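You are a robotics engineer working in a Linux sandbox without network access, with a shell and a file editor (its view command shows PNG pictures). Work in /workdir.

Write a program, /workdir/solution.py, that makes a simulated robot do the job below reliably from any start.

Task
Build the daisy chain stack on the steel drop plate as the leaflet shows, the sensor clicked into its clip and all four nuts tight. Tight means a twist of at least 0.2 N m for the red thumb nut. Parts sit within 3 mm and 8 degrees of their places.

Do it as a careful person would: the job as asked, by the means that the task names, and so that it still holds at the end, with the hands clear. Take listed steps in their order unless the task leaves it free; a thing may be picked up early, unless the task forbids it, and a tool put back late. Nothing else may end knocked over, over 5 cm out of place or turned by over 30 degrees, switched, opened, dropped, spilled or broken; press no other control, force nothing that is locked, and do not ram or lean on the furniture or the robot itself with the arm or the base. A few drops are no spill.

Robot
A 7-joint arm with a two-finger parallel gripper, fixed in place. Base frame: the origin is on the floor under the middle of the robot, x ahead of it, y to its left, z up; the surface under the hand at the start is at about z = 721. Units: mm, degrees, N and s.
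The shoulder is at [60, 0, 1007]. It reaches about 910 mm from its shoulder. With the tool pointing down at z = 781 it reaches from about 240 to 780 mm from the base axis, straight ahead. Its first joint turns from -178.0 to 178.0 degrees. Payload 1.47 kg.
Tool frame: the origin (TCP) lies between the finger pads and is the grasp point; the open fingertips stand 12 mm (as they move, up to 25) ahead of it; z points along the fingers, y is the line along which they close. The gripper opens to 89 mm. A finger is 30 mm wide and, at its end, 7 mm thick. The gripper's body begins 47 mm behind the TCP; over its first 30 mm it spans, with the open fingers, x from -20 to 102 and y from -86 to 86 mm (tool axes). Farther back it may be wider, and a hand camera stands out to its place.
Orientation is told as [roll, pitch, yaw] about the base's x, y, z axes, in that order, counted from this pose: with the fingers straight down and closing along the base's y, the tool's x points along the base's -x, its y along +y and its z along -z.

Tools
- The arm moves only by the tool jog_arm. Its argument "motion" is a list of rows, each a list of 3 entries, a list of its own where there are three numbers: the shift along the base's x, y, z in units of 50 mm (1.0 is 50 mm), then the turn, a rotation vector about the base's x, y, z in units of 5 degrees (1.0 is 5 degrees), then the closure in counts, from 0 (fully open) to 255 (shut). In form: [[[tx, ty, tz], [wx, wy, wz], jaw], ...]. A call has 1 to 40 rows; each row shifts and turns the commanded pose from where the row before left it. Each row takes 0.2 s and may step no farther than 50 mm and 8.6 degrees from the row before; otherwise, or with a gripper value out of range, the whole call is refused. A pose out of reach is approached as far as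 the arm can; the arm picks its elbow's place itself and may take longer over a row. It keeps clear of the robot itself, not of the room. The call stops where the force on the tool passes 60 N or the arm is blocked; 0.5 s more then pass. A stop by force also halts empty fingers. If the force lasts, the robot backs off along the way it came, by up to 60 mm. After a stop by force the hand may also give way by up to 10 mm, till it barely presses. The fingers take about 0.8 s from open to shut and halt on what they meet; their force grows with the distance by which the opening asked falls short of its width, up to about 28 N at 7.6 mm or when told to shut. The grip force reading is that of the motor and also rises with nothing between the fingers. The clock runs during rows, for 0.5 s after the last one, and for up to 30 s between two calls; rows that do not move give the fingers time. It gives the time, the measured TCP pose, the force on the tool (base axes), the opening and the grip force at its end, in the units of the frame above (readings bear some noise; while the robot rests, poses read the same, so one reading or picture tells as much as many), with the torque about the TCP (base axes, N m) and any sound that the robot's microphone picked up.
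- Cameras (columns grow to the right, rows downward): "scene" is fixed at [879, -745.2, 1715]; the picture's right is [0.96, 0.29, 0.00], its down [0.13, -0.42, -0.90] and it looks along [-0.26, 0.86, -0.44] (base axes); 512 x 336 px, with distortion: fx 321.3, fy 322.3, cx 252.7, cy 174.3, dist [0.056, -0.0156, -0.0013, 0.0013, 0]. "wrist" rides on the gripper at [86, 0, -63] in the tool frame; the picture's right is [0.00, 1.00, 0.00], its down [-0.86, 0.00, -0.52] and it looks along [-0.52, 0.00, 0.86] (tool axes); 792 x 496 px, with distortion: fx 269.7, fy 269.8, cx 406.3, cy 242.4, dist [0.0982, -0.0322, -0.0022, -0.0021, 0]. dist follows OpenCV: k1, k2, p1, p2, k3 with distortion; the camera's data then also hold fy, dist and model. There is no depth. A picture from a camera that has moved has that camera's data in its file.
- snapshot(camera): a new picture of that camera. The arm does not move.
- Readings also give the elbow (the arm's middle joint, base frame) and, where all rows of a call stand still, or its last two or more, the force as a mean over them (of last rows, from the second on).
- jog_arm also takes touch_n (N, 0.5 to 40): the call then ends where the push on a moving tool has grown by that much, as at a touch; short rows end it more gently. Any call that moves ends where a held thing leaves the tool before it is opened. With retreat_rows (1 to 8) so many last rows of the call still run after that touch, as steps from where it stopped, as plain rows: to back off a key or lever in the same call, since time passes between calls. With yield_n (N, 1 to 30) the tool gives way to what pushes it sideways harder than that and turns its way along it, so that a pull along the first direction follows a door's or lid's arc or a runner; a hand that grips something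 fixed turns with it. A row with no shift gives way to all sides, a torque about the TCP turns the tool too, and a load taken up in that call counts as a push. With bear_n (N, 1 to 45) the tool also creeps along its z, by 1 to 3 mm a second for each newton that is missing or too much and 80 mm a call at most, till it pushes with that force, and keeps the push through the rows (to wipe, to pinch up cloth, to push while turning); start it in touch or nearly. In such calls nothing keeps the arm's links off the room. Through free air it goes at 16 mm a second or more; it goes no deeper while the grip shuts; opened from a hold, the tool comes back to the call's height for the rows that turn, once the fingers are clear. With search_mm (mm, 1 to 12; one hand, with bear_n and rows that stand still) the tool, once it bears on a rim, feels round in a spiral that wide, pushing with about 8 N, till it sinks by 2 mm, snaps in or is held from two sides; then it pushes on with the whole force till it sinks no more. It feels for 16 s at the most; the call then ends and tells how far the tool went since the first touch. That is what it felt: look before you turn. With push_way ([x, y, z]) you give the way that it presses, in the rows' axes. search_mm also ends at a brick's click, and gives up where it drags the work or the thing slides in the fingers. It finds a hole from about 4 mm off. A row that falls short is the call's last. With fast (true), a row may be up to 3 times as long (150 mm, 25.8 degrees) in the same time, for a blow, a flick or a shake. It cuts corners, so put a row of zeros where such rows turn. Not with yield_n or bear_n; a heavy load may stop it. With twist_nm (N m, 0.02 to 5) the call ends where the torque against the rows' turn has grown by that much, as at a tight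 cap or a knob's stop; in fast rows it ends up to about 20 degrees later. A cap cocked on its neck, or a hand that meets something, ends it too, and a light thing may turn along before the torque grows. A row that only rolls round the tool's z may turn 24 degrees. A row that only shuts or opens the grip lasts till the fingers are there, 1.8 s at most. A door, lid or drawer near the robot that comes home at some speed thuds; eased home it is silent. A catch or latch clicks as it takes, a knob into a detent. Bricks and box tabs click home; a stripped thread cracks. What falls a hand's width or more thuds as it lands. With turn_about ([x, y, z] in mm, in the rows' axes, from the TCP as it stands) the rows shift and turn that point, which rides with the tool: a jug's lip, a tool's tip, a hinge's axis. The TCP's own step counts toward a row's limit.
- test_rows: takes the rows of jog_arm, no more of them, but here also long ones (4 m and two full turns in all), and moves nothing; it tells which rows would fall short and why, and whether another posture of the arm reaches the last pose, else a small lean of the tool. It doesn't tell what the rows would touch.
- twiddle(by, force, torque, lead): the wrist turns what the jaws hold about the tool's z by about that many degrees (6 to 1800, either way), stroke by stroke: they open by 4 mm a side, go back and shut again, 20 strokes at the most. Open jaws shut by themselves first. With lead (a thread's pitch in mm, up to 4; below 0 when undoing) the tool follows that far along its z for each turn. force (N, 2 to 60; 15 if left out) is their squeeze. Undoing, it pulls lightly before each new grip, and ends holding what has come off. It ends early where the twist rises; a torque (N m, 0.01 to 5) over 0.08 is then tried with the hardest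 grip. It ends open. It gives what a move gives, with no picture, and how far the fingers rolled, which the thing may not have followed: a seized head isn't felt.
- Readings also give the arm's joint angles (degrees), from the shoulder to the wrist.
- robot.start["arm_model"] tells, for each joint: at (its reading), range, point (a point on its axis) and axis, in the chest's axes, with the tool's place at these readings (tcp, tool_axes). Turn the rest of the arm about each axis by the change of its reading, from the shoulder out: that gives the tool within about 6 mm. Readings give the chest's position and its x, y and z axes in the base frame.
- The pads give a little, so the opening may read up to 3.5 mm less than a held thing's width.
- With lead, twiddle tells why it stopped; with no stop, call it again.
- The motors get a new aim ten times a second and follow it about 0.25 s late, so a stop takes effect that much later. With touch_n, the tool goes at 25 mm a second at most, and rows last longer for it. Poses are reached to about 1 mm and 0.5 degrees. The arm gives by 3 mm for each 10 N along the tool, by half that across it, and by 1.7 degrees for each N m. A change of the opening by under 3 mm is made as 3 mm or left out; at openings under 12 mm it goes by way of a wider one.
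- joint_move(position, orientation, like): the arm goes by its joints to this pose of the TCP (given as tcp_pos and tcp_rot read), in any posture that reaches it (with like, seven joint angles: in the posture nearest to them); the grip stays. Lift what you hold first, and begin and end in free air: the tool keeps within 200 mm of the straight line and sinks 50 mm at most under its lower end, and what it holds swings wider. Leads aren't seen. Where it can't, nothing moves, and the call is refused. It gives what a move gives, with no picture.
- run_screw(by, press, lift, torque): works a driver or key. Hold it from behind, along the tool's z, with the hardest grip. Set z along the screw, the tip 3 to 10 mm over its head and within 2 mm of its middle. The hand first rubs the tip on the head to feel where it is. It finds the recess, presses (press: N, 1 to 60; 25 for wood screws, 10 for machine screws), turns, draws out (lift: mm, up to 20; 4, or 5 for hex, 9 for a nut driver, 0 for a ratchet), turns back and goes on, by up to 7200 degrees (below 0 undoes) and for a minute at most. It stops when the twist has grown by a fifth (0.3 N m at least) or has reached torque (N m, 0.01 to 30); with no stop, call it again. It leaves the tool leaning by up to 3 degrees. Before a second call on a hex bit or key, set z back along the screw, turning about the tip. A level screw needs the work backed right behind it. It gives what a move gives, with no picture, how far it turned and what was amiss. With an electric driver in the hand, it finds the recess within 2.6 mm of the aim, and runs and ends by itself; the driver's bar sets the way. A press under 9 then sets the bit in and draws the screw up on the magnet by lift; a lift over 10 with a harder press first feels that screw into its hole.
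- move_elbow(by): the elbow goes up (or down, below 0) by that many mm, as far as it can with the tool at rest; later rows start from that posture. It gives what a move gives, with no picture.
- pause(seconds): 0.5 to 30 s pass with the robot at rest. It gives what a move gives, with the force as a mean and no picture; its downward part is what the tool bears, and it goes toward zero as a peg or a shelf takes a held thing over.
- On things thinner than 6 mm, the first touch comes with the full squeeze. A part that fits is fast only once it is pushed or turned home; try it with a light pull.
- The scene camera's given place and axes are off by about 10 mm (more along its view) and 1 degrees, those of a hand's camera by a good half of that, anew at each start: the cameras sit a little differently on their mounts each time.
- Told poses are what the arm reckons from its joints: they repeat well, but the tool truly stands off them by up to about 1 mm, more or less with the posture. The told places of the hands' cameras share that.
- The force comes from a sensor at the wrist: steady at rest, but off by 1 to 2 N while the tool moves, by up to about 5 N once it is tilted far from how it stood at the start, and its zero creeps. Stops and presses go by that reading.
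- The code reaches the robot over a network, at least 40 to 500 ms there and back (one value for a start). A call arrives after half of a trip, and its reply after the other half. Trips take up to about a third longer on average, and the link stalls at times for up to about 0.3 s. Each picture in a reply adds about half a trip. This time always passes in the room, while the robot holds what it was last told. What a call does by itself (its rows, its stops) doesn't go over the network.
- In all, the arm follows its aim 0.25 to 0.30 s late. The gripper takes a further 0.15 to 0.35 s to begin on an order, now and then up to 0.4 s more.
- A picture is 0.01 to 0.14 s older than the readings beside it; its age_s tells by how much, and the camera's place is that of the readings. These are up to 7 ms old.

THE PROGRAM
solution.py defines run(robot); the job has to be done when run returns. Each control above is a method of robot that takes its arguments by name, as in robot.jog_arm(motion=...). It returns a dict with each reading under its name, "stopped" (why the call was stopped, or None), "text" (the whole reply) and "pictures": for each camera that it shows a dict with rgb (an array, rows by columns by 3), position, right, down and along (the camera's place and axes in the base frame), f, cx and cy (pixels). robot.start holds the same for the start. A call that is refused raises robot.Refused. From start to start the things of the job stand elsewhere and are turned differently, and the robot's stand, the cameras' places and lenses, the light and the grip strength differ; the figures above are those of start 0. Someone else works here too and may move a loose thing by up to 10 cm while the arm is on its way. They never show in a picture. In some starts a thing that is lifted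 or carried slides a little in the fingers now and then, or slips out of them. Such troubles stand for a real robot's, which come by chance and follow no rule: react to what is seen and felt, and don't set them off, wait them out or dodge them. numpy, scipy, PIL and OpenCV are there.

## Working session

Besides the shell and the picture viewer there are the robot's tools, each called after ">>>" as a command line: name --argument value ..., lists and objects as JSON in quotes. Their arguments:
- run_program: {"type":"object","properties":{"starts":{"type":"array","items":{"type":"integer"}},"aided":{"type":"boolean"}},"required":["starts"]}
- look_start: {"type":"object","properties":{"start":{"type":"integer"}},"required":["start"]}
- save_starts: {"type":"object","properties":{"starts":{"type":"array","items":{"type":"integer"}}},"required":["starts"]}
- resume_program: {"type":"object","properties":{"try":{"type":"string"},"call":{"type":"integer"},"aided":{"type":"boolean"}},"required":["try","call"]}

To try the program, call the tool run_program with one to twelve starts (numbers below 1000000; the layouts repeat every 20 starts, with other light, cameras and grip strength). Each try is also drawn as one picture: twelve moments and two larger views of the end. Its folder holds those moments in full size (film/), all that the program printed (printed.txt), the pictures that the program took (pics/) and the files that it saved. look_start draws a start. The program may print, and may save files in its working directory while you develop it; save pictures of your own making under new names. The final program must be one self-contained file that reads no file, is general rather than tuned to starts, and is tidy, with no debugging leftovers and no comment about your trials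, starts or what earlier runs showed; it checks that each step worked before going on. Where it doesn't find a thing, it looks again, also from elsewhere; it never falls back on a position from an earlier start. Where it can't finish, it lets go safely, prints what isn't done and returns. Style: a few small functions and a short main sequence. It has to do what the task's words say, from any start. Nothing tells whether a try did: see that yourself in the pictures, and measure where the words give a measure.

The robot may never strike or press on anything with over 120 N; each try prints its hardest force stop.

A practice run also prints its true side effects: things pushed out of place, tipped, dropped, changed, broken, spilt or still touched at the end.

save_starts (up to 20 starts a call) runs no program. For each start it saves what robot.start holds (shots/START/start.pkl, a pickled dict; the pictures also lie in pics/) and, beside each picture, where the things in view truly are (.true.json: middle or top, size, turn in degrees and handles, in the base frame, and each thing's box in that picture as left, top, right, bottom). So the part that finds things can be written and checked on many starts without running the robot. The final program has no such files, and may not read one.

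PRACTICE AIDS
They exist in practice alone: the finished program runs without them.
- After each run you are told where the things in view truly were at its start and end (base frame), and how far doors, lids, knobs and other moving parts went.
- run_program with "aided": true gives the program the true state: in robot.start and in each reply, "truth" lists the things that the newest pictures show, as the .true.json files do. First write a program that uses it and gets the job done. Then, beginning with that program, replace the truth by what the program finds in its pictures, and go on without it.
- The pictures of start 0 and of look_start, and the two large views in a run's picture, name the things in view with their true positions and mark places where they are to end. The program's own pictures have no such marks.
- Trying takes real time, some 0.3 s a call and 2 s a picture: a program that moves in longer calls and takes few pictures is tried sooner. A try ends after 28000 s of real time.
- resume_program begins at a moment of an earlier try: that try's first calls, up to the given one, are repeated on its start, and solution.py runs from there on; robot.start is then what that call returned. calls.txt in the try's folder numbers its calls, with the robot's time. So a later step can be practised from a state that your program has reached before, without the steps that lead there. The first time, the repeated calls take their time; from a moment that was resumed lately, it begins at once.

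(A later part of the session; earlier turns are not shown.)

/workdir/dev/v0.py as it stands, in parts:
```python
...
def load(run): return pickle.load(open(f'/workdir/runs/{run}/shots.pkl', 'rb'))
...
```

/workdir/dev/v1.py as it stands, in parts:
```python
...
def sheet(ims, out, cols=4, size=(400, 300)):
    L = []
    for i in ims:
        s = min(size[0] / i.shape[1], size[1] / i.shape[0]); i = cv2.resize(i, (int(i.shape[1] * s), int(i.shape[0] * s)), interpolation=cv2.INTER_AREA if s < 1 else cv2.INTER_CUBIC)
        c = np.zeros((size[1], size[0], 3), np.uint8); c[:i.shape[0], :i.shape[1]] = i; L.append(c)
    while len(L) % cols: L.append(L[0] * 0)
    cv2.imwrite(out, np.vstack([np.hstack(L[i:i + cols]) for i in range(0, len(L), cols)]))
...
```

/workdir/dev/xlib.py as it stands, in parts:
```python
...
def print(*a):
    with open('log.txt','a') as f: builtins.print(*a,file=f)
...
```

```bash
cd /workdir && ls && ls dev runs && cat dev/base.py dev/v0.py dev/v1.py
```

```text
dev
pics
runs
shots
solution.py
start0
dev:
base.py
show.py
v0.py
v1.py
xlib.py

runs:
002_start0
003_start0
003_start10
003_start3
003_start6
004_start0
005_start0
006_start0
007_start0
007_start4
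import numpy as np, cv2, pickle, time
from scipy.spatial.transform import Rotation as Rot
np.set_printoptions(precision=2, suppress=True, linewidth=160)
R0 = np.diag([-1.0, 1.0, -1.0])
SH = np.array([60., 0, 1007])
def rpy(r, p, y): return Rot.from_euler('xyz', [r, p, y], degrees=True).as_matrix() @ R0
def hand(h, t=0): return Rot.from_euler('yz', [-t, h], degrees=True).as_matrix() @ np.diag([1., -1, -1])
def azim(p): return np.degrees(np.arctan2(p[1], p[0] - 60))
def wrap(a): return (a + 180) % 360 - 180
def ht(R):
    h = np.degrees(np.arctan2(R[0, 1], -R[1, 1]))
    return h, np.degrees(np.arctan2(R[2, 0], -R[2, 2]))
def pol(r, a, z): return np.array([60 + r * np.cos(np.radians(a)), r * np.sin(np.radians(a)), z])
CAM = np.array([86., 0, -63])
class Arm:
    def __init__(s, robot):
        s.robot = robot; s.jaw = 0; s.take(robot.start); s.shots = []
    def take(s, r):
        s.r = r; s.p = np.array(r['tcp_pos'], float); s.R = rpy(*r['tcp_rot']); return r
    def rows(s, p, R, step=40.):
        h0, t0 = ht(s.R); h1, t1 = ht(R)
        j = azim(s.p) - s.r['joint angles'][6]
        h0 = j + wrap(h0 - j); h1 = azim(p) + wrap(h1 - azim(p))
        d = np.array(p, float) - s.p
        n = int(max(1, np.ceil(np.linalg.norm(d) / step), np.ceil(np.hypot(h1 - h0, t1 - t0) / 7.5)))
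        Rs = [s.R] + [hand(h0 + (h1 - h0) * k / n, t0 + (t1 - t0) * k / n) for k in range(1, n)] + [R]
        return [[(d / n / 50).tolist(), (Rot.from_matrix(b @ a.T).as_rotvec(degrees=True) / 5).tolist(), s.jaw] for a, b in zip(Rs, Rs[1:])]
    def go(s, p, R=None, step=40., **k):
        rows = s.rows(p, s.R if R is None else R, step)
        for i in range(0, len(rows), 40):
            r = s.take(s.robot.jog_arm(motion=rows[i:i+40], **k))
        return r
    def grip(s, jaw):
        s.jaw = jaw
        return s.take(s.robot.jog_arm(motion=[[[0,0,0],[0,0,0],jaw]]))
    def snap(s, name=''):
        r = s.robot.snapshot(camera='wrist')
        s.shots.append(dict(name=name, pic=r['pictures']['wrist'], truth=r.get('truth'), r={k: v for k, v in s.r.items() if k not in ('pictures', 'truth')}))
        return r
    def save(s): pickle.dump(s.shots, open('shots.pkl', 'wb'))
    def log(s, tag):
        r = s.r; print(tag, r['time'], r['tcp_pos'], r['tcp_rot'], 'F', r['force'], 'T', r['torque'], 'w', r['grip_width'], r['finger_force'], {k: str(v).replace('the force on the tool changed by as much as was asked; the commanded pose now lies on the row\'s line, as far along as the tool got', 'touch') for k, v in r.items() if k not in KNOWN} or '')
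KNOWN = ['stopped', 'text', 'time', 'tcp_pos', 'tcp_rot', 'force', 'torque', 'grip_width', 'finger_force', 'joint angles', 'elbow', "joints allow a turn about the tool's z of", 'chest position', 'chest axes', 'truth', 'pictures', 'arm_model']

import builtins
def print(*a):
    with open('log.txt','a') as f: builtins.print(*a,file=f)
import numpy as np, cv2, pickle, sys, time
from scipy.spatial.transform import Rotation as Rot
from scipy.optimize import least_squares
np.set_printoptions(precision=2, suppress=True, linewidth=160)
class View:
    mount = np.zeros(6)
    def __init__(s, pic):
        s.rgb = np.asarray(pic['rgb'])
        A = np.column_stack([pic['right'], pic['down'], pic['along']])
        s.R0 = Rot.from_matrix(A).as_matrix(); s.p0 = np.array(pic['position'], float)
        s.K = np.array([[pic['f'], 0, pic['cx']], [0, pic['fy'], pic['cy']], [0, 0, 1]]); s.dist = np.array(pic['dist'], float)
        s.set(View.mount)
    def set(s, m):
        s.R = s.R0 @ Rot.from_rotvec(m[3:6], degrees=True).as_matrix(); s.p = s.p0 + s.R0 @ m[:3]
    def project(s, P):
        q = (np.asarray(P) - s.p) @ s.R
        z = np.maximum(q[..., 2], 1e-3); x, y = q[..., 0] / z, q[..., 1] / z
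        k1, k2, p1, p2, k3 = s.dist; r2 = x * x + y * y
        bad = r2 > 3.3
        r2 = np.minimum(r2, 3.3)
        g = 1 + r2 * (k1 + r2 * (k2 + r2 * k3))
        u = x * g + 2 * p1 * x * y + p2 * (r2 + 2 * x * x); v = y * g + p1 * (r2 + 2 * y * y) + 2 * p2 * x * y
        out = np.stack([s.K[0, 0] * u + s.K[0, 2], s.K[1, 1] * v + s.K[1, 2]], -1)
        out[bad] = -99
        return out
    def local(s, uv):
        n = cv2.undistortPointsIter(np.asarray(uv, float).reshape(-1, 1, 2), s.K, s.dist, None, None, (3, 30, 1e-6))[:, 0]
        d = np.c_[n, np.ones(len(n))]; return d / np.linalg.norm(d, axis=1, keepdims=True)
    def rays(s, uv): return s.local(uv) @ s.R.T
    def ortho(s, c, half, res, yaw=0):
        g = np.arange(-half, half + 1e-6, res); X, Y = np.meshgrid(g, -g)
        P = np.stack([X, Y, 0 * X], -1) @ Rot.from_euler('z', yaw, degrees=True).as_matrix().T + c
        uv = s.project(P).astype(np.float32)
        return cv2.remap(s.rgb, uv, None, cv2.INTER_CUBIC), uv, P
def load(run): return pickle.load(open(f'/workdir/runs/{run}/shots.pkl', 'rb'))
def truths(S):
    T = {}
    for s in S:
        for t in s['truth'] or []: T[t['name'], tuple(t['centre'])] = t
    return list(T.values())
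def feats(v, z):
    c = v.p + v.R[:, 2] * 50; c[2] = z
    h = v.p[2] - z
    im, uv, P = v.ortho(c, 1.25 * h, h / 300)
    g = cv2.cvtColor(im, cv2.COLOR_RGB2GRAY)
    ok = ((uv > 6) & (uv < [786, 490])).all(-1).astype(np.uint8)
    k, d = cv2.SIFT_create(1500, contrastThreshold=0.015, enable_precise_upscale=True).detectAndCompute(g, ok)
    px = np.array([a.pt for a in k]); W = P[0, 0] + np.c_[px[:, 0], -px[:, 1], 0 * px[:, 0]] * h / 300
    r = (W - v.p) @ v.R
    return r / np.linalg.norm(r, axis=1, keepdims=True), d, W
def matches(V, z):
    F = [feats(v, z) for v in V]; M = []
    for i in range(len(V)):
        for j in range(i):
            for a, b in cv2.BFMatcher().knnMatch(F[i][1], F[j][1], k=2):
                if a.distance < .7 * b.distance: M.append([i, j, *F[i][0][a.queryIdx], *F[j][0][a.trainIdx]])
    return np.array(M)
def meet(V, M, m):
    for v in V: v.set(m)
    R = np.array([v.R for v in V]); p = np.array([v.p for v in V]); i, j = M[:, :2].T.astype(int)
    a = np.einsum('nij,nj->ni', R[i], M[:, 2:5]); b = np.einsum('nij,nj->ni', R[j], M[:, 5:8])
    n = np.cross(a, b); s = np.linalg.norm(n, axis=1); d = p[j] - p[i]
    ta = (np.cross(d, b) * n).sum(1) / s**2; tb = (np.cross(d, a) * n).sum(1) / s**2
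    return (d * n).sum(1) / s, (p[i] + a * ta[:, None] + p[j] + b * tb[:, None]) / 2, s, np.minimum(ta, tb), np.hypot(ta, tb)
def calib(V, z=721):
    M = matches(V, z); m = np.zeros(6)
    gap, P, s, t, rg = meet(V, M, m); M = M[(abs(gap) < 25) & (s > .15) & (t > 60) & (rg < 900)]
    for sc in (3, 1, .3):
        rg = meet(V, M, m)[4]
        r = least_squares(lambda m: meet(V, M, m)[0] * 270 / rg, m, loss='cauchy', f_scale=sc); m = r.x
    gap, P, s, t, rg = meet(V, M, m); e = gap * 270 / rg
    return m, P[abs(e) < .7], e, M
if __name__ == '__main__':
  for run in sys.argv[1:]:
    S = load(run); z0 = [t for t in truths(S) if 'drop' in t['name']][0]['foot_top_z'][0]
    for names in (('survey', 'orbit'), ('orbit',), None):
        t0 = time.time()
        V = [View(s['pic']) for s in S if (s['name'] in names if names else s['name'] not in ('survey', 'orbit') and 'jaw' not in s['name'])]
        m, P, e, M = calib(V)
        h, b = np.histogram(P[:, 2] - z0, np.arange(-4.5, 8, 1))
        print(run, names, m, len(e), 'med', np.median(abs(e)).round(3), h, round(time.time() - t0, 1))
    print(V[0].K.ravel()[[0, 4, 2, 5]], V[0].dist)
from v0 import *
from scipy.ndimage import map_coordinates
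def box(x, y, z0, z1, a, b): return ('box', x, y, z0, z1, a / 2, b / 2)
def rod(x, y, z0, z1, d): return ('rod', x, y, z0, z1, d / 2, d / 2)
def outline(solids, eye, step=1.5):
    P, T, I = [], [], []
    def line(a, b):
        a, b = np.array(a, float), np.array(b, float); L = np.linalg.norm(b - a)
        if L > 3:
            t = np.linspace(1.5, L - 1.5, int(min(L / step, 40)))[:, None] / L
            P.append(a + t * (b - a)); T.append(0 * t + (b - a) / L); I.extend([k] * len(t))
    for k, (kind, x, y, z0, z1, a, b) in enumerate(solids):
        levels = (z0, z1) if z1 - z0 > 3 else (z1,)
        if kind == 'box':
            c = [(x + a, y + b), (x - a, y + b), (x - a, y - b), (x + a, y - b)]
            for i in range(4):
                for z in levels: line((*c[i - 1], z), (*c[i], z))
        else:
            w = np.linspace(0, 2 * np.pi, int(max(16, 6.3 * a / step)), endpoint=False)
            for z in levels:
                P.append(np.c_[x + a * np.cos(w), y + a * np.sin(w), z + 0 * w]); T.append(np.c_[-np.sin(w), np.cos(w), 0 * w]); I.extend([k] * len(w))
            d = np.hypot(eye[0] - x, eye[1] - y)
            w = np.arctan2(eye[1] - y, eye[0] - x) + np.array([1, -1]) * np.arccos(min(1, a / d))
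            c = zip(x + a * np.cos(w), y + a * np.sin(w)) if d > a else []
        for q in c: line((*q, z0), (*q, z1))
    P, T = np.vstack(P), np.vstack(T)
    ok = ~hidden(solids, P, eye)
    return P[ok], T[ok], np.array(I)[ok]
def hidden(solids, P, eye):
    out = np.zeros(len(P), bool); D = eye - P + 1e-9
    for kind, x, y, z0, z1, a, b in solids:
        if z1 - z0 < 1: continue
        O = P - [x, y, (z0 + z1) / 2]; h = np.array([a, b, (z1 - z0) / 2]) - .05
        lo, hi = (-np.sign(D) * h - O) / D, (np.sign(D) * h - O) / D
        if kind == 'rod':
            dd = (D[:, :2]**2).sum(1); m = -(O * D)[:, :2].sum(1) / dd
            w = m * m - ((O[:, :2]**2).sum(1) - h[0]**2) / dd
            w = np.sign(w) * np.sqrt(abs(w))
            lo[:, 0] = lo[:, 1] = m - w; hi[:, 0] = hi[:, 1] = m + w
        out |= np.maximum(lo.max(1), 0) < hi.min(1)
    return out
def sample(img, uv): return cv2.remap(img, uv.astype(np.float32), None, cv2.INTER_CUBIC, borderMode=cv2.BORDER_REPLICATE)
def measure(v, solids, R, t, reach):
    P, T, I = outline(solids, (v.p - t) @ R); P = P @ R.T + t; T = T @ R.T
    uv = v.project(P); J = np.stack([v.project(P + e * .1) - uv for e in np.eye(3)], -1) * 10
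    tan = np.einsum('nij,nj->ni', J, T); L = np.linalg.norm(tan, axis=1) + 1e-9
    ok = ((uv > 5) & (uv < [787, 491])).all(1) & (L > .3 * np.linalg.norm(J, axis=(1, 2)) / 1.4) & ((uv[:, 1] < 280) | (abs(uv[:, 0] - 400) < 85))
    P, uv, J, tan, I = P[ok], uv[ok], J[ok], tan[ok] / L[ok, None], I[ok]
    if len(P) < 8: return None
    n = tan[:, ::-1] * [1, -1]
    s = np.arange(-reach - 1, reach + 1.1, .5)
    if not hasattr(v, 'img'): v.img = cv2.GaussianBlur(v.rgb.astype(np.float32), (0, 0), .6)
    prof = sum(sample(v.img, (uv + k * tan)[:, None] + s[:, None] * n[:, None]) for k in (-1, 0, 1)) / 3
    g = np.linalg.norm(prof[:, 2:] - prof[:, :-2], axis=2); s = s[2:-2]
    a, b, c = g[:, :-2], g[:, 1:-1], g[:, 2:]
    k = (np.sqrt(b) * (b >= a) * (b >= c) * np.exp(-(s / reach)**2)).argmax(1); i = np.arange(len(k))
    a, b, c = a[i, k], b[i, k], c[i, k]
    off = s[k] + .25 * np.clip((c - a) / (2 * b - a - c + 1e-6), -1, 1)
    w = (b >= a) * (b >= c) * b**2 / (b**2 + 12**2)
    return P, np.einsum('ni,nij->nj', n, J), off, w, uv, n, I
def fit(V, objs, reaches=(6, 4, 3, 2, 2, 2), mount=None, jitter=None):
    """objs: [solids, R, t, sigma]"""
    N = 6 * (len(objs) + 1 + len(V)); x = np.zeros(N); k = np.array([1, 1, 1, *[np.pi / 180] * 3])
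    sig = np.concatenate([o[3] for o in objs] + [mount if mount is not None else np.zeros(6)] + [jitter if jitter is not None else np.zeros(6)] * len(V)) + 1e-4
    m0 = View.mount.copy(); a = 6 * len(objs)
    for reach in reaches:
        H = np.diag(sig**-2.); b = -H @ x; Q = np.zeros((len(objs), len(V))); E = []
        for i, o in enumerate(objs):
            for j, v in enumerate(V):
                m = measure(v, o[0], o[1], o[2], reach)
                if m is None: Q[i, j] = np.nan; continue
                P, g, off, w = m[:4]
                w = w / (1 + (off / (reach / 4))**2); Q[i, j] = w.mean(); E.append(off[m[3] > .5])
                C = -np.c_[g @ v.R, np.cross(P - v.p, g) @ v.R] * k
                J = np.c_[np.c_[g, np.cross(P - o[2], g)] * k, C, C]
                ix = np.r_[6 * i:6 * i + 6, a:a + 6, a + 6 + 6 * j:a + 12 + 6 * j]
                H[np.ix_(ix, ix)] += J.T @ (J * w[:, None]); b[ix] += J.T @ (w * off)
        d = np.linalg.solve(H, b); x += d
        for i, o in enumerate(objs):
            o[2] = o[2] + d[6 * i:6 * i + 3]; o[1] = Rot.from_rotvec(d[6 * i + 3:6 * i + 6], degrees=True).as_matrix() @ o[1]
        View.mount = m0 + x[a:a + 6]
        for j, v in enumerate(V): v.set(View.mount + x[a + 6 + 6 * j:a + 12 + 6 * j])
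    fit.jit = x[a + 6:].reshape(-1, 6); fit.err = np.median(abs(np.concatenate(E))) if E else 9
    return Q
def rz(a): return Rot.from_euler('z', a, degrees=True).as_matrix()
def yaw(R): return np.degrees(np.arctan2(R[1, 0], R[0, 0]))
CH = [(x, y) for x in (-36, -18, 0, 18, 36) for y in (-21, 21)] + [(x, 0) for x in (-50, -31, 31, 50)]
HO = [(x, y) for x in (-56, 56) for y in (-29, 29)]
BOARD = [box(0, 0, 0, 1.6, 132, 77), box(0, 0, 1.6, 16.6, 32, 13)] + [box(x, y, 2.2, 2.2, 12, 12) for x, y in CH] + [rod(x, y, 1.6, 1.6, 8) for x, y in HO]
def draw(v, objs, sc=4, pad=15):
    im = cv2.resize(v.rgb[..., ::-1], None, fx=sc, fy=sc, interpolation=cv2.INTER_CUBIC); U = []
    for o in objs:
        m = measure(v, o[0], o[1], o[2], 2)
        if m is None: continue
        U.append(m[4])
        for u in m[4]: cv2.circle(im, tuple(int(a) for a in ((u + .5) * sc - .5) * 16), 14, (255, 0, 255), -1, cv2.LINE_AA, 4)
    if not U: return im
    U = np.vstack(U); a = np.maximum(U.min(0) - pad, 0).astype(int) * sc; b = (U.max(0) + pad).astype(int) * sc
    return im[a[1]:b[1], a[0]:b[0]]
def sheet(ims, out, cols=4, size=(400, 300)):
    L = []
    for i in ims:
        s = min(size[0] / i.shape[1], size[1] / i.shape[0]); i = cv2.resize(i, (int(i.shape[1] * s), int(i.shape[0] * s)), interpolation=cv2.INTER_AREA if s < 1 else cv2.INTER_CUBIC)
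        c = np.zeros((size[1], size[0], 3), np.uint8); c[:i.shape[0], :i.shape[1]] = i; L.append(c)
    while len(L) % cols: L.append(L[0] * 0)
    cv2.imwrite(out, np.vstack([np.hstack(L[i:i + cols]) for i in range(0, len(L), cols)]))
def tobj(t, model, sig=(5, 5, 5, 0, 0, 3)): return [model, rz(t['yaw']), np.array([*t['centre'][:2], t['foot_top_z'][0]]), np.array(sig, float)]
M0 = {0: [0.74, 1.26, 5.43, 0.81, 0.27, -0.35], 3: [6.3, -3.86, -0.7, 0.49, 0.23, 0.19], 6: [2.53, 5.52, 6.84, 0.42, -0.29, 0.45], 10: [-4.04, 0.33, -5.65, -0.1, 0.43, -0.45]}
if __name__ == '__main__':
  ims = []
  for st in M0:
    S = load(f'003_start{st}'); T = truths(S); View.mount = np.array(M0[st])
    V = [View(s['pic']) for s in S if s['name'] in ('survey', 'orbit')]
    pl = [t for t in T if 'drop' in t['name']][0]
    objs = [tobj(t, BOARD) for t in T if 'board' in t['name']]; t0 = [o[2] for o in objs]
    for jit in (None, np.array([.3, .3, .3, .05, .05, .05])):
        Q = fit(V, objs, mount=np.array([8, 8, 8, 1, 1, 1.]), jitter=jit)
        print(st, View.mount, fit.err.round(3), [o[2] - t for o, t in zip(objs, t0)])
    print(np.nanmean(Q, 1), fit.jit.std(0))
    if st == 0:
        c = np.array([*pl['centre'][:2], pl['foot_top_z'][0]])
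        for h in (14, 20, 61):
            im = np.mean([v.ortho(c + [0, 0, h], 110, .2, pl['yaw'])[0] for v in V[8:]], 0).astype(np.uint8)[230:870, :, ::-1]
            ims.append(im)
        ims.append(V[11].ortho(c + [0, 0, 14], 110, .2, pl['yaw'])[0][230:870, :, ::-1])
  sheet(ims, '/tmp/a.png', 2, (880, 512))
```

```bash
cd /workdir && wc -l dev/xlib.py && sed -n '/^PLATE/,$p' dev/xlib.py && cat dev/show.py && diff <(cat dev/xlib.py) solution.py
```

```text
252 dev/xlib.py
PLATE=[box(0,0,14,14,189,101.5),box(78.75,0,14,19.8,22.7,22.7),box(78.75,0,19.8,19.8,18.3,18.3)]+[s for x,y,_ in POSTS for s in (rod(x,y,14,58,5.8),rod(x,y,60.6,60.6,4.4))]
SILVER=[rod(0,0,0,12,13.8),rod(0,0,12,12,7)]
BRASS=[rod(0,0,0,24,13.8),rod(0,0,24,24,7)]
NUT=[rod(0,0,5,15,24.2),rod(0,0,15,15,6.8)]
SENSOR=[box(0,0,0,20,16,16),rod(0,0,20,24,5.5)]
MODELS={'short silver spacer':SILVER,'long brass spacer':BRASS,'red thumb nut':NUT,'green daisy chain board':BOARD,'blue daisy chain board':BOARD,'steel drop plate':PLATE}
def jaw(w): return int(np.clip(255*(1-w/88.7),0,255))
UP=np.array([0,0,1.])
class X(Arm):
    def view(s,n=''): r=s.snap(n); s.T=r['truth']; return View(r['pictures']['wrist'])
    def over(s,c,R,h=165,back=25,side=0):
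        s.go(c+UP*h+R[:,0]*back+R[:,1]*side-R@CAM,R); return s.view()
    def loc(s,t,R,h=165,back=25):
        o=tobj(t,MODELS[t['name']]); V=[s.over(o[2],R,h,back,k) for k in(50,-50,0)]
        Q=fit(V,[o]); print('loc',t['name'],o[2],yaw(o[1]).round(2),Q); return o
    def step(s,d,n=1,**k): return s.take(s.robot.jog_arm(motion=[[(np.array(d)/50/n).tolist(),[0,0,0],s.jaw]]*n,**k))
class Y(X):
    """tracks the commanded pose"""
    def __init__(s, robot):
        X.__init__(s, robot); s.cp, s.cR = s.p, s.R
    def go(s, p, R=None, step=40., **k):
        R = s.cR if R is None else R
        s.p, s.R = s.cp, s.cR; p0 = s.cp
        r = X.go(s, p, R, step, **k)
        s.cp, s.cR = np.array(p, float), R
        if "row's line" in r['text']:
            d = (p - p0) / np.linalg.norm(p - p0); s.cp = p0 + d * ((s.p - p0) @ d)
        elif 'measured one' in r['text'] or 'out of reach' in r['text']: s.cp, s.cR = s.p, s.R
        return r
    def bear(s, n=5, **k):
        r = s.step([0, 0, 0], n, **k); s.cp, s.cR = s.p, s.R; return r
    def pick(s, t, R, z=27.5, w=32, lift=80):
        o = s.loc(t, R)
        if 'board' in t['name']: R = hand(yaw(o[1]) + (180 if (o[1][:, 0] @ R[:, 0]) < 0 else 0))
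        o[2][2] = t['foot_top_z'][0]
        s.jaw = jaw(w); s.go(o[2] + UP * 60, R); s.go(o[2] + UP * z, R, step=8); s.log('at')
        s.grip(255); s.log('grip'); off = (o[2] - s.p) @ s.R; print('off', off); off[1] = 0
        s.go(s.cp + UP * lift, R); s.view('held ' + t['name']); s.shots[-1]['off'] = off
        return off
class Z(Y):
    n=1
    def go(s, p, R=None, step=40., **k):
        R = s.cR if R is None else R
        s.p, s.R = s.cp, s.cR; p0 = s.cp
        r = X.go(s, p, R, step, **k)
        s.cp, s.cR = np.array(p, float), R
        if "row's line" in r['text']:
            d = (p - p0) / (1e-9+np.linalg.norm(p - p0)); s.cp = p0 + d * ((s.p - p0) @ d)
        elif r['stopped'] or 'out of reach' in r['text']: s.lost()
        elif not k:
            e=s.p-s.cp; w=Rot.from_matrix(s.R@s.cR.T).as_rotvec(degrees=True)
            s.n=1 if abs(e).max()>1.3 else min(s.n+1,8)
            s.cp=s.cp+e/s.n
            if abs(w).max()>.7 or s.n==2: s.cR=s.R
        return r
    def lost(s): s.cp,s.cR,s.n=s.p,s.R,0
    def bear(s, n=5, **k):
        r = s.step([0, 0, 0], n, **k); s.lost(); return r
    def roll(s, deg, n, **k):
        s.take(s.robot.jog_arm(motion=[[[0,0,0],[0,0,-deg/n/5],s.jaw]]*n,**k)); s.lost()
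    def settle(s,p,R):
        for d in (6,4,2,0): s.go(p+UP*d,R)
import sys,cv2,numpy as np
# usage: show.py out [-r] [-s scale] [-c x0,y0,x1,y1] [-n cols] files
a=sys.argv[1:];out=a.pop(0);rot=False;sc=1;crop=None;cols=2
while a[0].startswith('-'):
    o=a.pop(0)
    if o=='-r':rot=True
    if o=='-s':sc=float(a.pop(0))
    if o=='-n':cols=int(a.pop(0))
    if o=='-c':crop=[int(v) for v in a.pop(0).split(',')]
ims=[]
for f in a:
    im=cv2.imread(f)
    if crop: im=im[crop[1]:crop[3],crop[0]:crop[2]]
    if rot: im=im[::-1,::-1]
    im=cv2.resize(im,None,fx=sc,fy=sc,interpolation=cv2.INTER_CUBIC if sc>1 else cv2.INTER_AREA)
    cv2.putText(im,f.split('/')[-1][:20],(3,12),0,.45,(0,255,255),1)
    ims.append(im)
cols=min(cols,len(ims))
while len(ims)%cols: ims.append(ims[0]*0)
cv2.imwrite(out,np.vstack([np.hstack(ims[i:i+cols]) for i in range(0,len(ims),cols)]))
252a253,299
> def run(robot):
>     a = Z(robot); View.mount=np.array([0.82,1.58,5.89,0.85,0.28,-0.31]); T=robot.start['truth']
>     get=lambda n:[t for t in T if n in t['name']]
>     print('t0',time.time())
>     if a.p[0]<100:
>         c=np.array([190,480,724.]); a.jaw=jaw(16)
>         for h,ts in ((135,(0,-15,-25,-30,-35,-40)),(-45,(15,30,45,60,65,70,75))):
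>             a.go(c+UP*150,hand(h))
>             for t in ts:
>                 R=hand(h,t); p=c-R[:,2]*25.2
>                 a.go(p+UP*40,R); a.go(p+UP*25,R,step=3,touch_n=4)
>                 if not a.r['stopped']: a.go(p-UP*2,R,step=1.5,touch_n=3)
>                 print(t,'tip centre height',(a.p+a.R[:,2]*25.2-c),a.r['joint angles'],a.r['stopped'] and 1)
>                 a.go(p+UP*40,R)
>         a.go(c+UP*150,hand(-45))
>         for w in (0,14,24,32,40,50,60,70,89):
>             a.grip(jaw(w)); a.view('w')
>         a.save(); print('t1',time.time())
>         return
>     R=hand(47)
>     pl=a.loc(get('drop')[0],R,200,60); z0=pl[2][2]
>     t=get('sensor')[0]; Rs=rz(t['yaw'])@Rot.from_euler('y',90,degrees=True).as_matrix(); c=np.array(t['centre'])
>     o=[SENSOR,Rs,c-Rs[:,2]*12,np.array([5,5,5,0,0,5.])]; R=hand(t['yaw'])
>     V=[a.over(c,R,165,25,k) for k in(50,-50,0)]; print(fit(V,[o]),o[2],o[1][:,2])
>     h=np.degrees(np.arctan2(o[1][1,2],o[1][0,2])); R=hand(h,-25)
>     p=o[2]+o[1][:,2]*10+UP*0.5-R[:,2]*25.2
>     a.jaw=jaw(34); a.go(p+UP*60,R); a.go(p+UP*20,R); a.go(p,R,step=4,touch_n=4); a.log('at'); a.grip(255); a.log('grip')
>     Rh,th=a.R.T@o[1],(o[2]-a.p)@a.R
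>     a.go(p+UP*130,R); a.view('held')
>     R=hand(-45,65); c=np.array([340,500,z0]); p=c-R@th
>     a.go(p+UP*130,hand(-45,0)); a.go(p+UP*100,R); a.view('held'); a.go(p+UP*15,R); a.go(p-UP*3,R,step=2,touch_n=3); a.log('down'); print(a.p+a.R@th-c,a.R@Rh[:,2],a.r['joint angles'])
>     a.grip(jaw(34)); a.go(p+UP*100,R); a.view(); print([t for t in a.T if 'sensor' in t['name']])
>     R=hand(45); o=[SENSOR,rz(45),c,np.array([5,5,5,0,0,5.])]
>     V=[a.over(c,R,165,25,k) for k in(50,-50,0)]; print(fit(V,[o]),o[2],yaw(o[1]))
>     R=hand(yaw(o[1])); p=o[2]+UP*35; a.go(p+UP*40,R); a.go(p,R,step=8); a.grip(255); a.log('grip'); off=(o[2]-a.p)@a.R; print(off); off[1]=0
>     a.go(p+UP*80,R); a.view('held')
>     R=hand(yaw(pl[1])+90); c=pl[2]+pl[1]@[78.75,0,0]; p=c-R@off
>     a.go(p+UP*80,R); a.settle(p+UP*23,R)
>     def rel(n): a.log(n); print('   ',(a.p+a.R@off-c)@pl[1])
>     a.go(p+UP*13,R,step=1,touch_n=3); rel('touch'); a.view('held')
>     a.bear(5,bear_n=8,search_mm=2); rel('search'); a.view('held')
>     for f in (15,25,35,45):
>         a.bear(5,bear_n=f); rel('bear%d'%f)
>         if 'heard' in a.r: break
>     a.go(a.cp+UP*1); rel('relax'); a.go(a.cp+UP*3,None,step=.5,touch_n=2); rel('pull')
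>     a.grip(jaw(34)); a.go(p+UP*100,R); a.view(); print([t for t in a.T if 'sensor' in t['name'] or 'drop' in t['name']])
>     a.save(); print('t1',time.time())
```

```bash
cd /workdir && ls runs/003_start0 runs/003_start0/pics | head -60; cat > /tmp/s1.py <<'E'
import sys; sys.path.insert(0,'dev')
from v1 import *
S=load('003_start0')
print([s['name'] for s in S])
ims=[s['pic']['rgb'][...,::-1] for s in S if s['name']=='survey']
sheet(ims[:4]+ims[5:7],'/tmp/a.png',2,(792,496))
print(S[0]['truth'][0])
E
python /tmp/s1.py
```

```text
runs/003_start0:
calls.txt
film
film.png
pics
printed.txt
shots.pkl
solution.py

runs/003_start0/pics:
000_scene.json
000_scene.png
000_wrist.json
000_wrist.png
003_wrist.json
003_wrist.png
006_wrist.json
006_wrist.png
008_wrist.json
008_wrist.png
010_wrist.json
010_wrist.png
013_wrist.json
013_wrist.png
015_wrist.json
015_wrist.png
017_wrist.json
017_wrist.png
020_wrist.json
020_wrist.png
023_wrist.json
023_wrist.png
025_wrist.json
025_wrist.png
027_wrist.json
027_wrist.png
030_wrist.json
030_wrist.png
032_wrist.json
032_wrist.png
035_wrist.json
035_wrist.png
037_wrist.json
037_wrist.png
040_wrist.json
040_wrist.png
042_wrist.json
042_wrist.png
045_wrist.json
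045_wrist.png
047_wrist.json
047_wrist.png
050_wrist.json
050_wrist.png
052_wrist.json
052_wrist.png
054_wrist.json
054_wrist.png
057_wrist.json
057_wrist.png
['survey', 'survey', 'survey', 'survey', 'survey', 'survey', 'survey', 'survey', 'orbit', 'orbit', 'orbit', 'orbit', 'orbit', 'orbit', 'orbit', 'long brass spacer', 'short silver spacer', 'long brass spacer', 'long brass spacer', 'red thumb nut', 'long brass spacer', 'red thumb nut', 'short silver spacer', 'short silver spacer', 'red thumb nut', 'short silver spacer', 'red thumb nut', 'purple shock sensor', 'blue daisy chain board', 'green daisy chain board', 'jaw0', 'jaw60', 'jaw120', 'jaw150', 'jaw180', 'jaw210', 'jaw255']
{'name': 'short silver spacer', 'centre': [575.0, 107.0, 727.0], 'size': [14.0, 14.0, 12.0], 'yaw': 97.0, 'tilt': 0, 'foot_top_z': [721.0, 733.0]}
```

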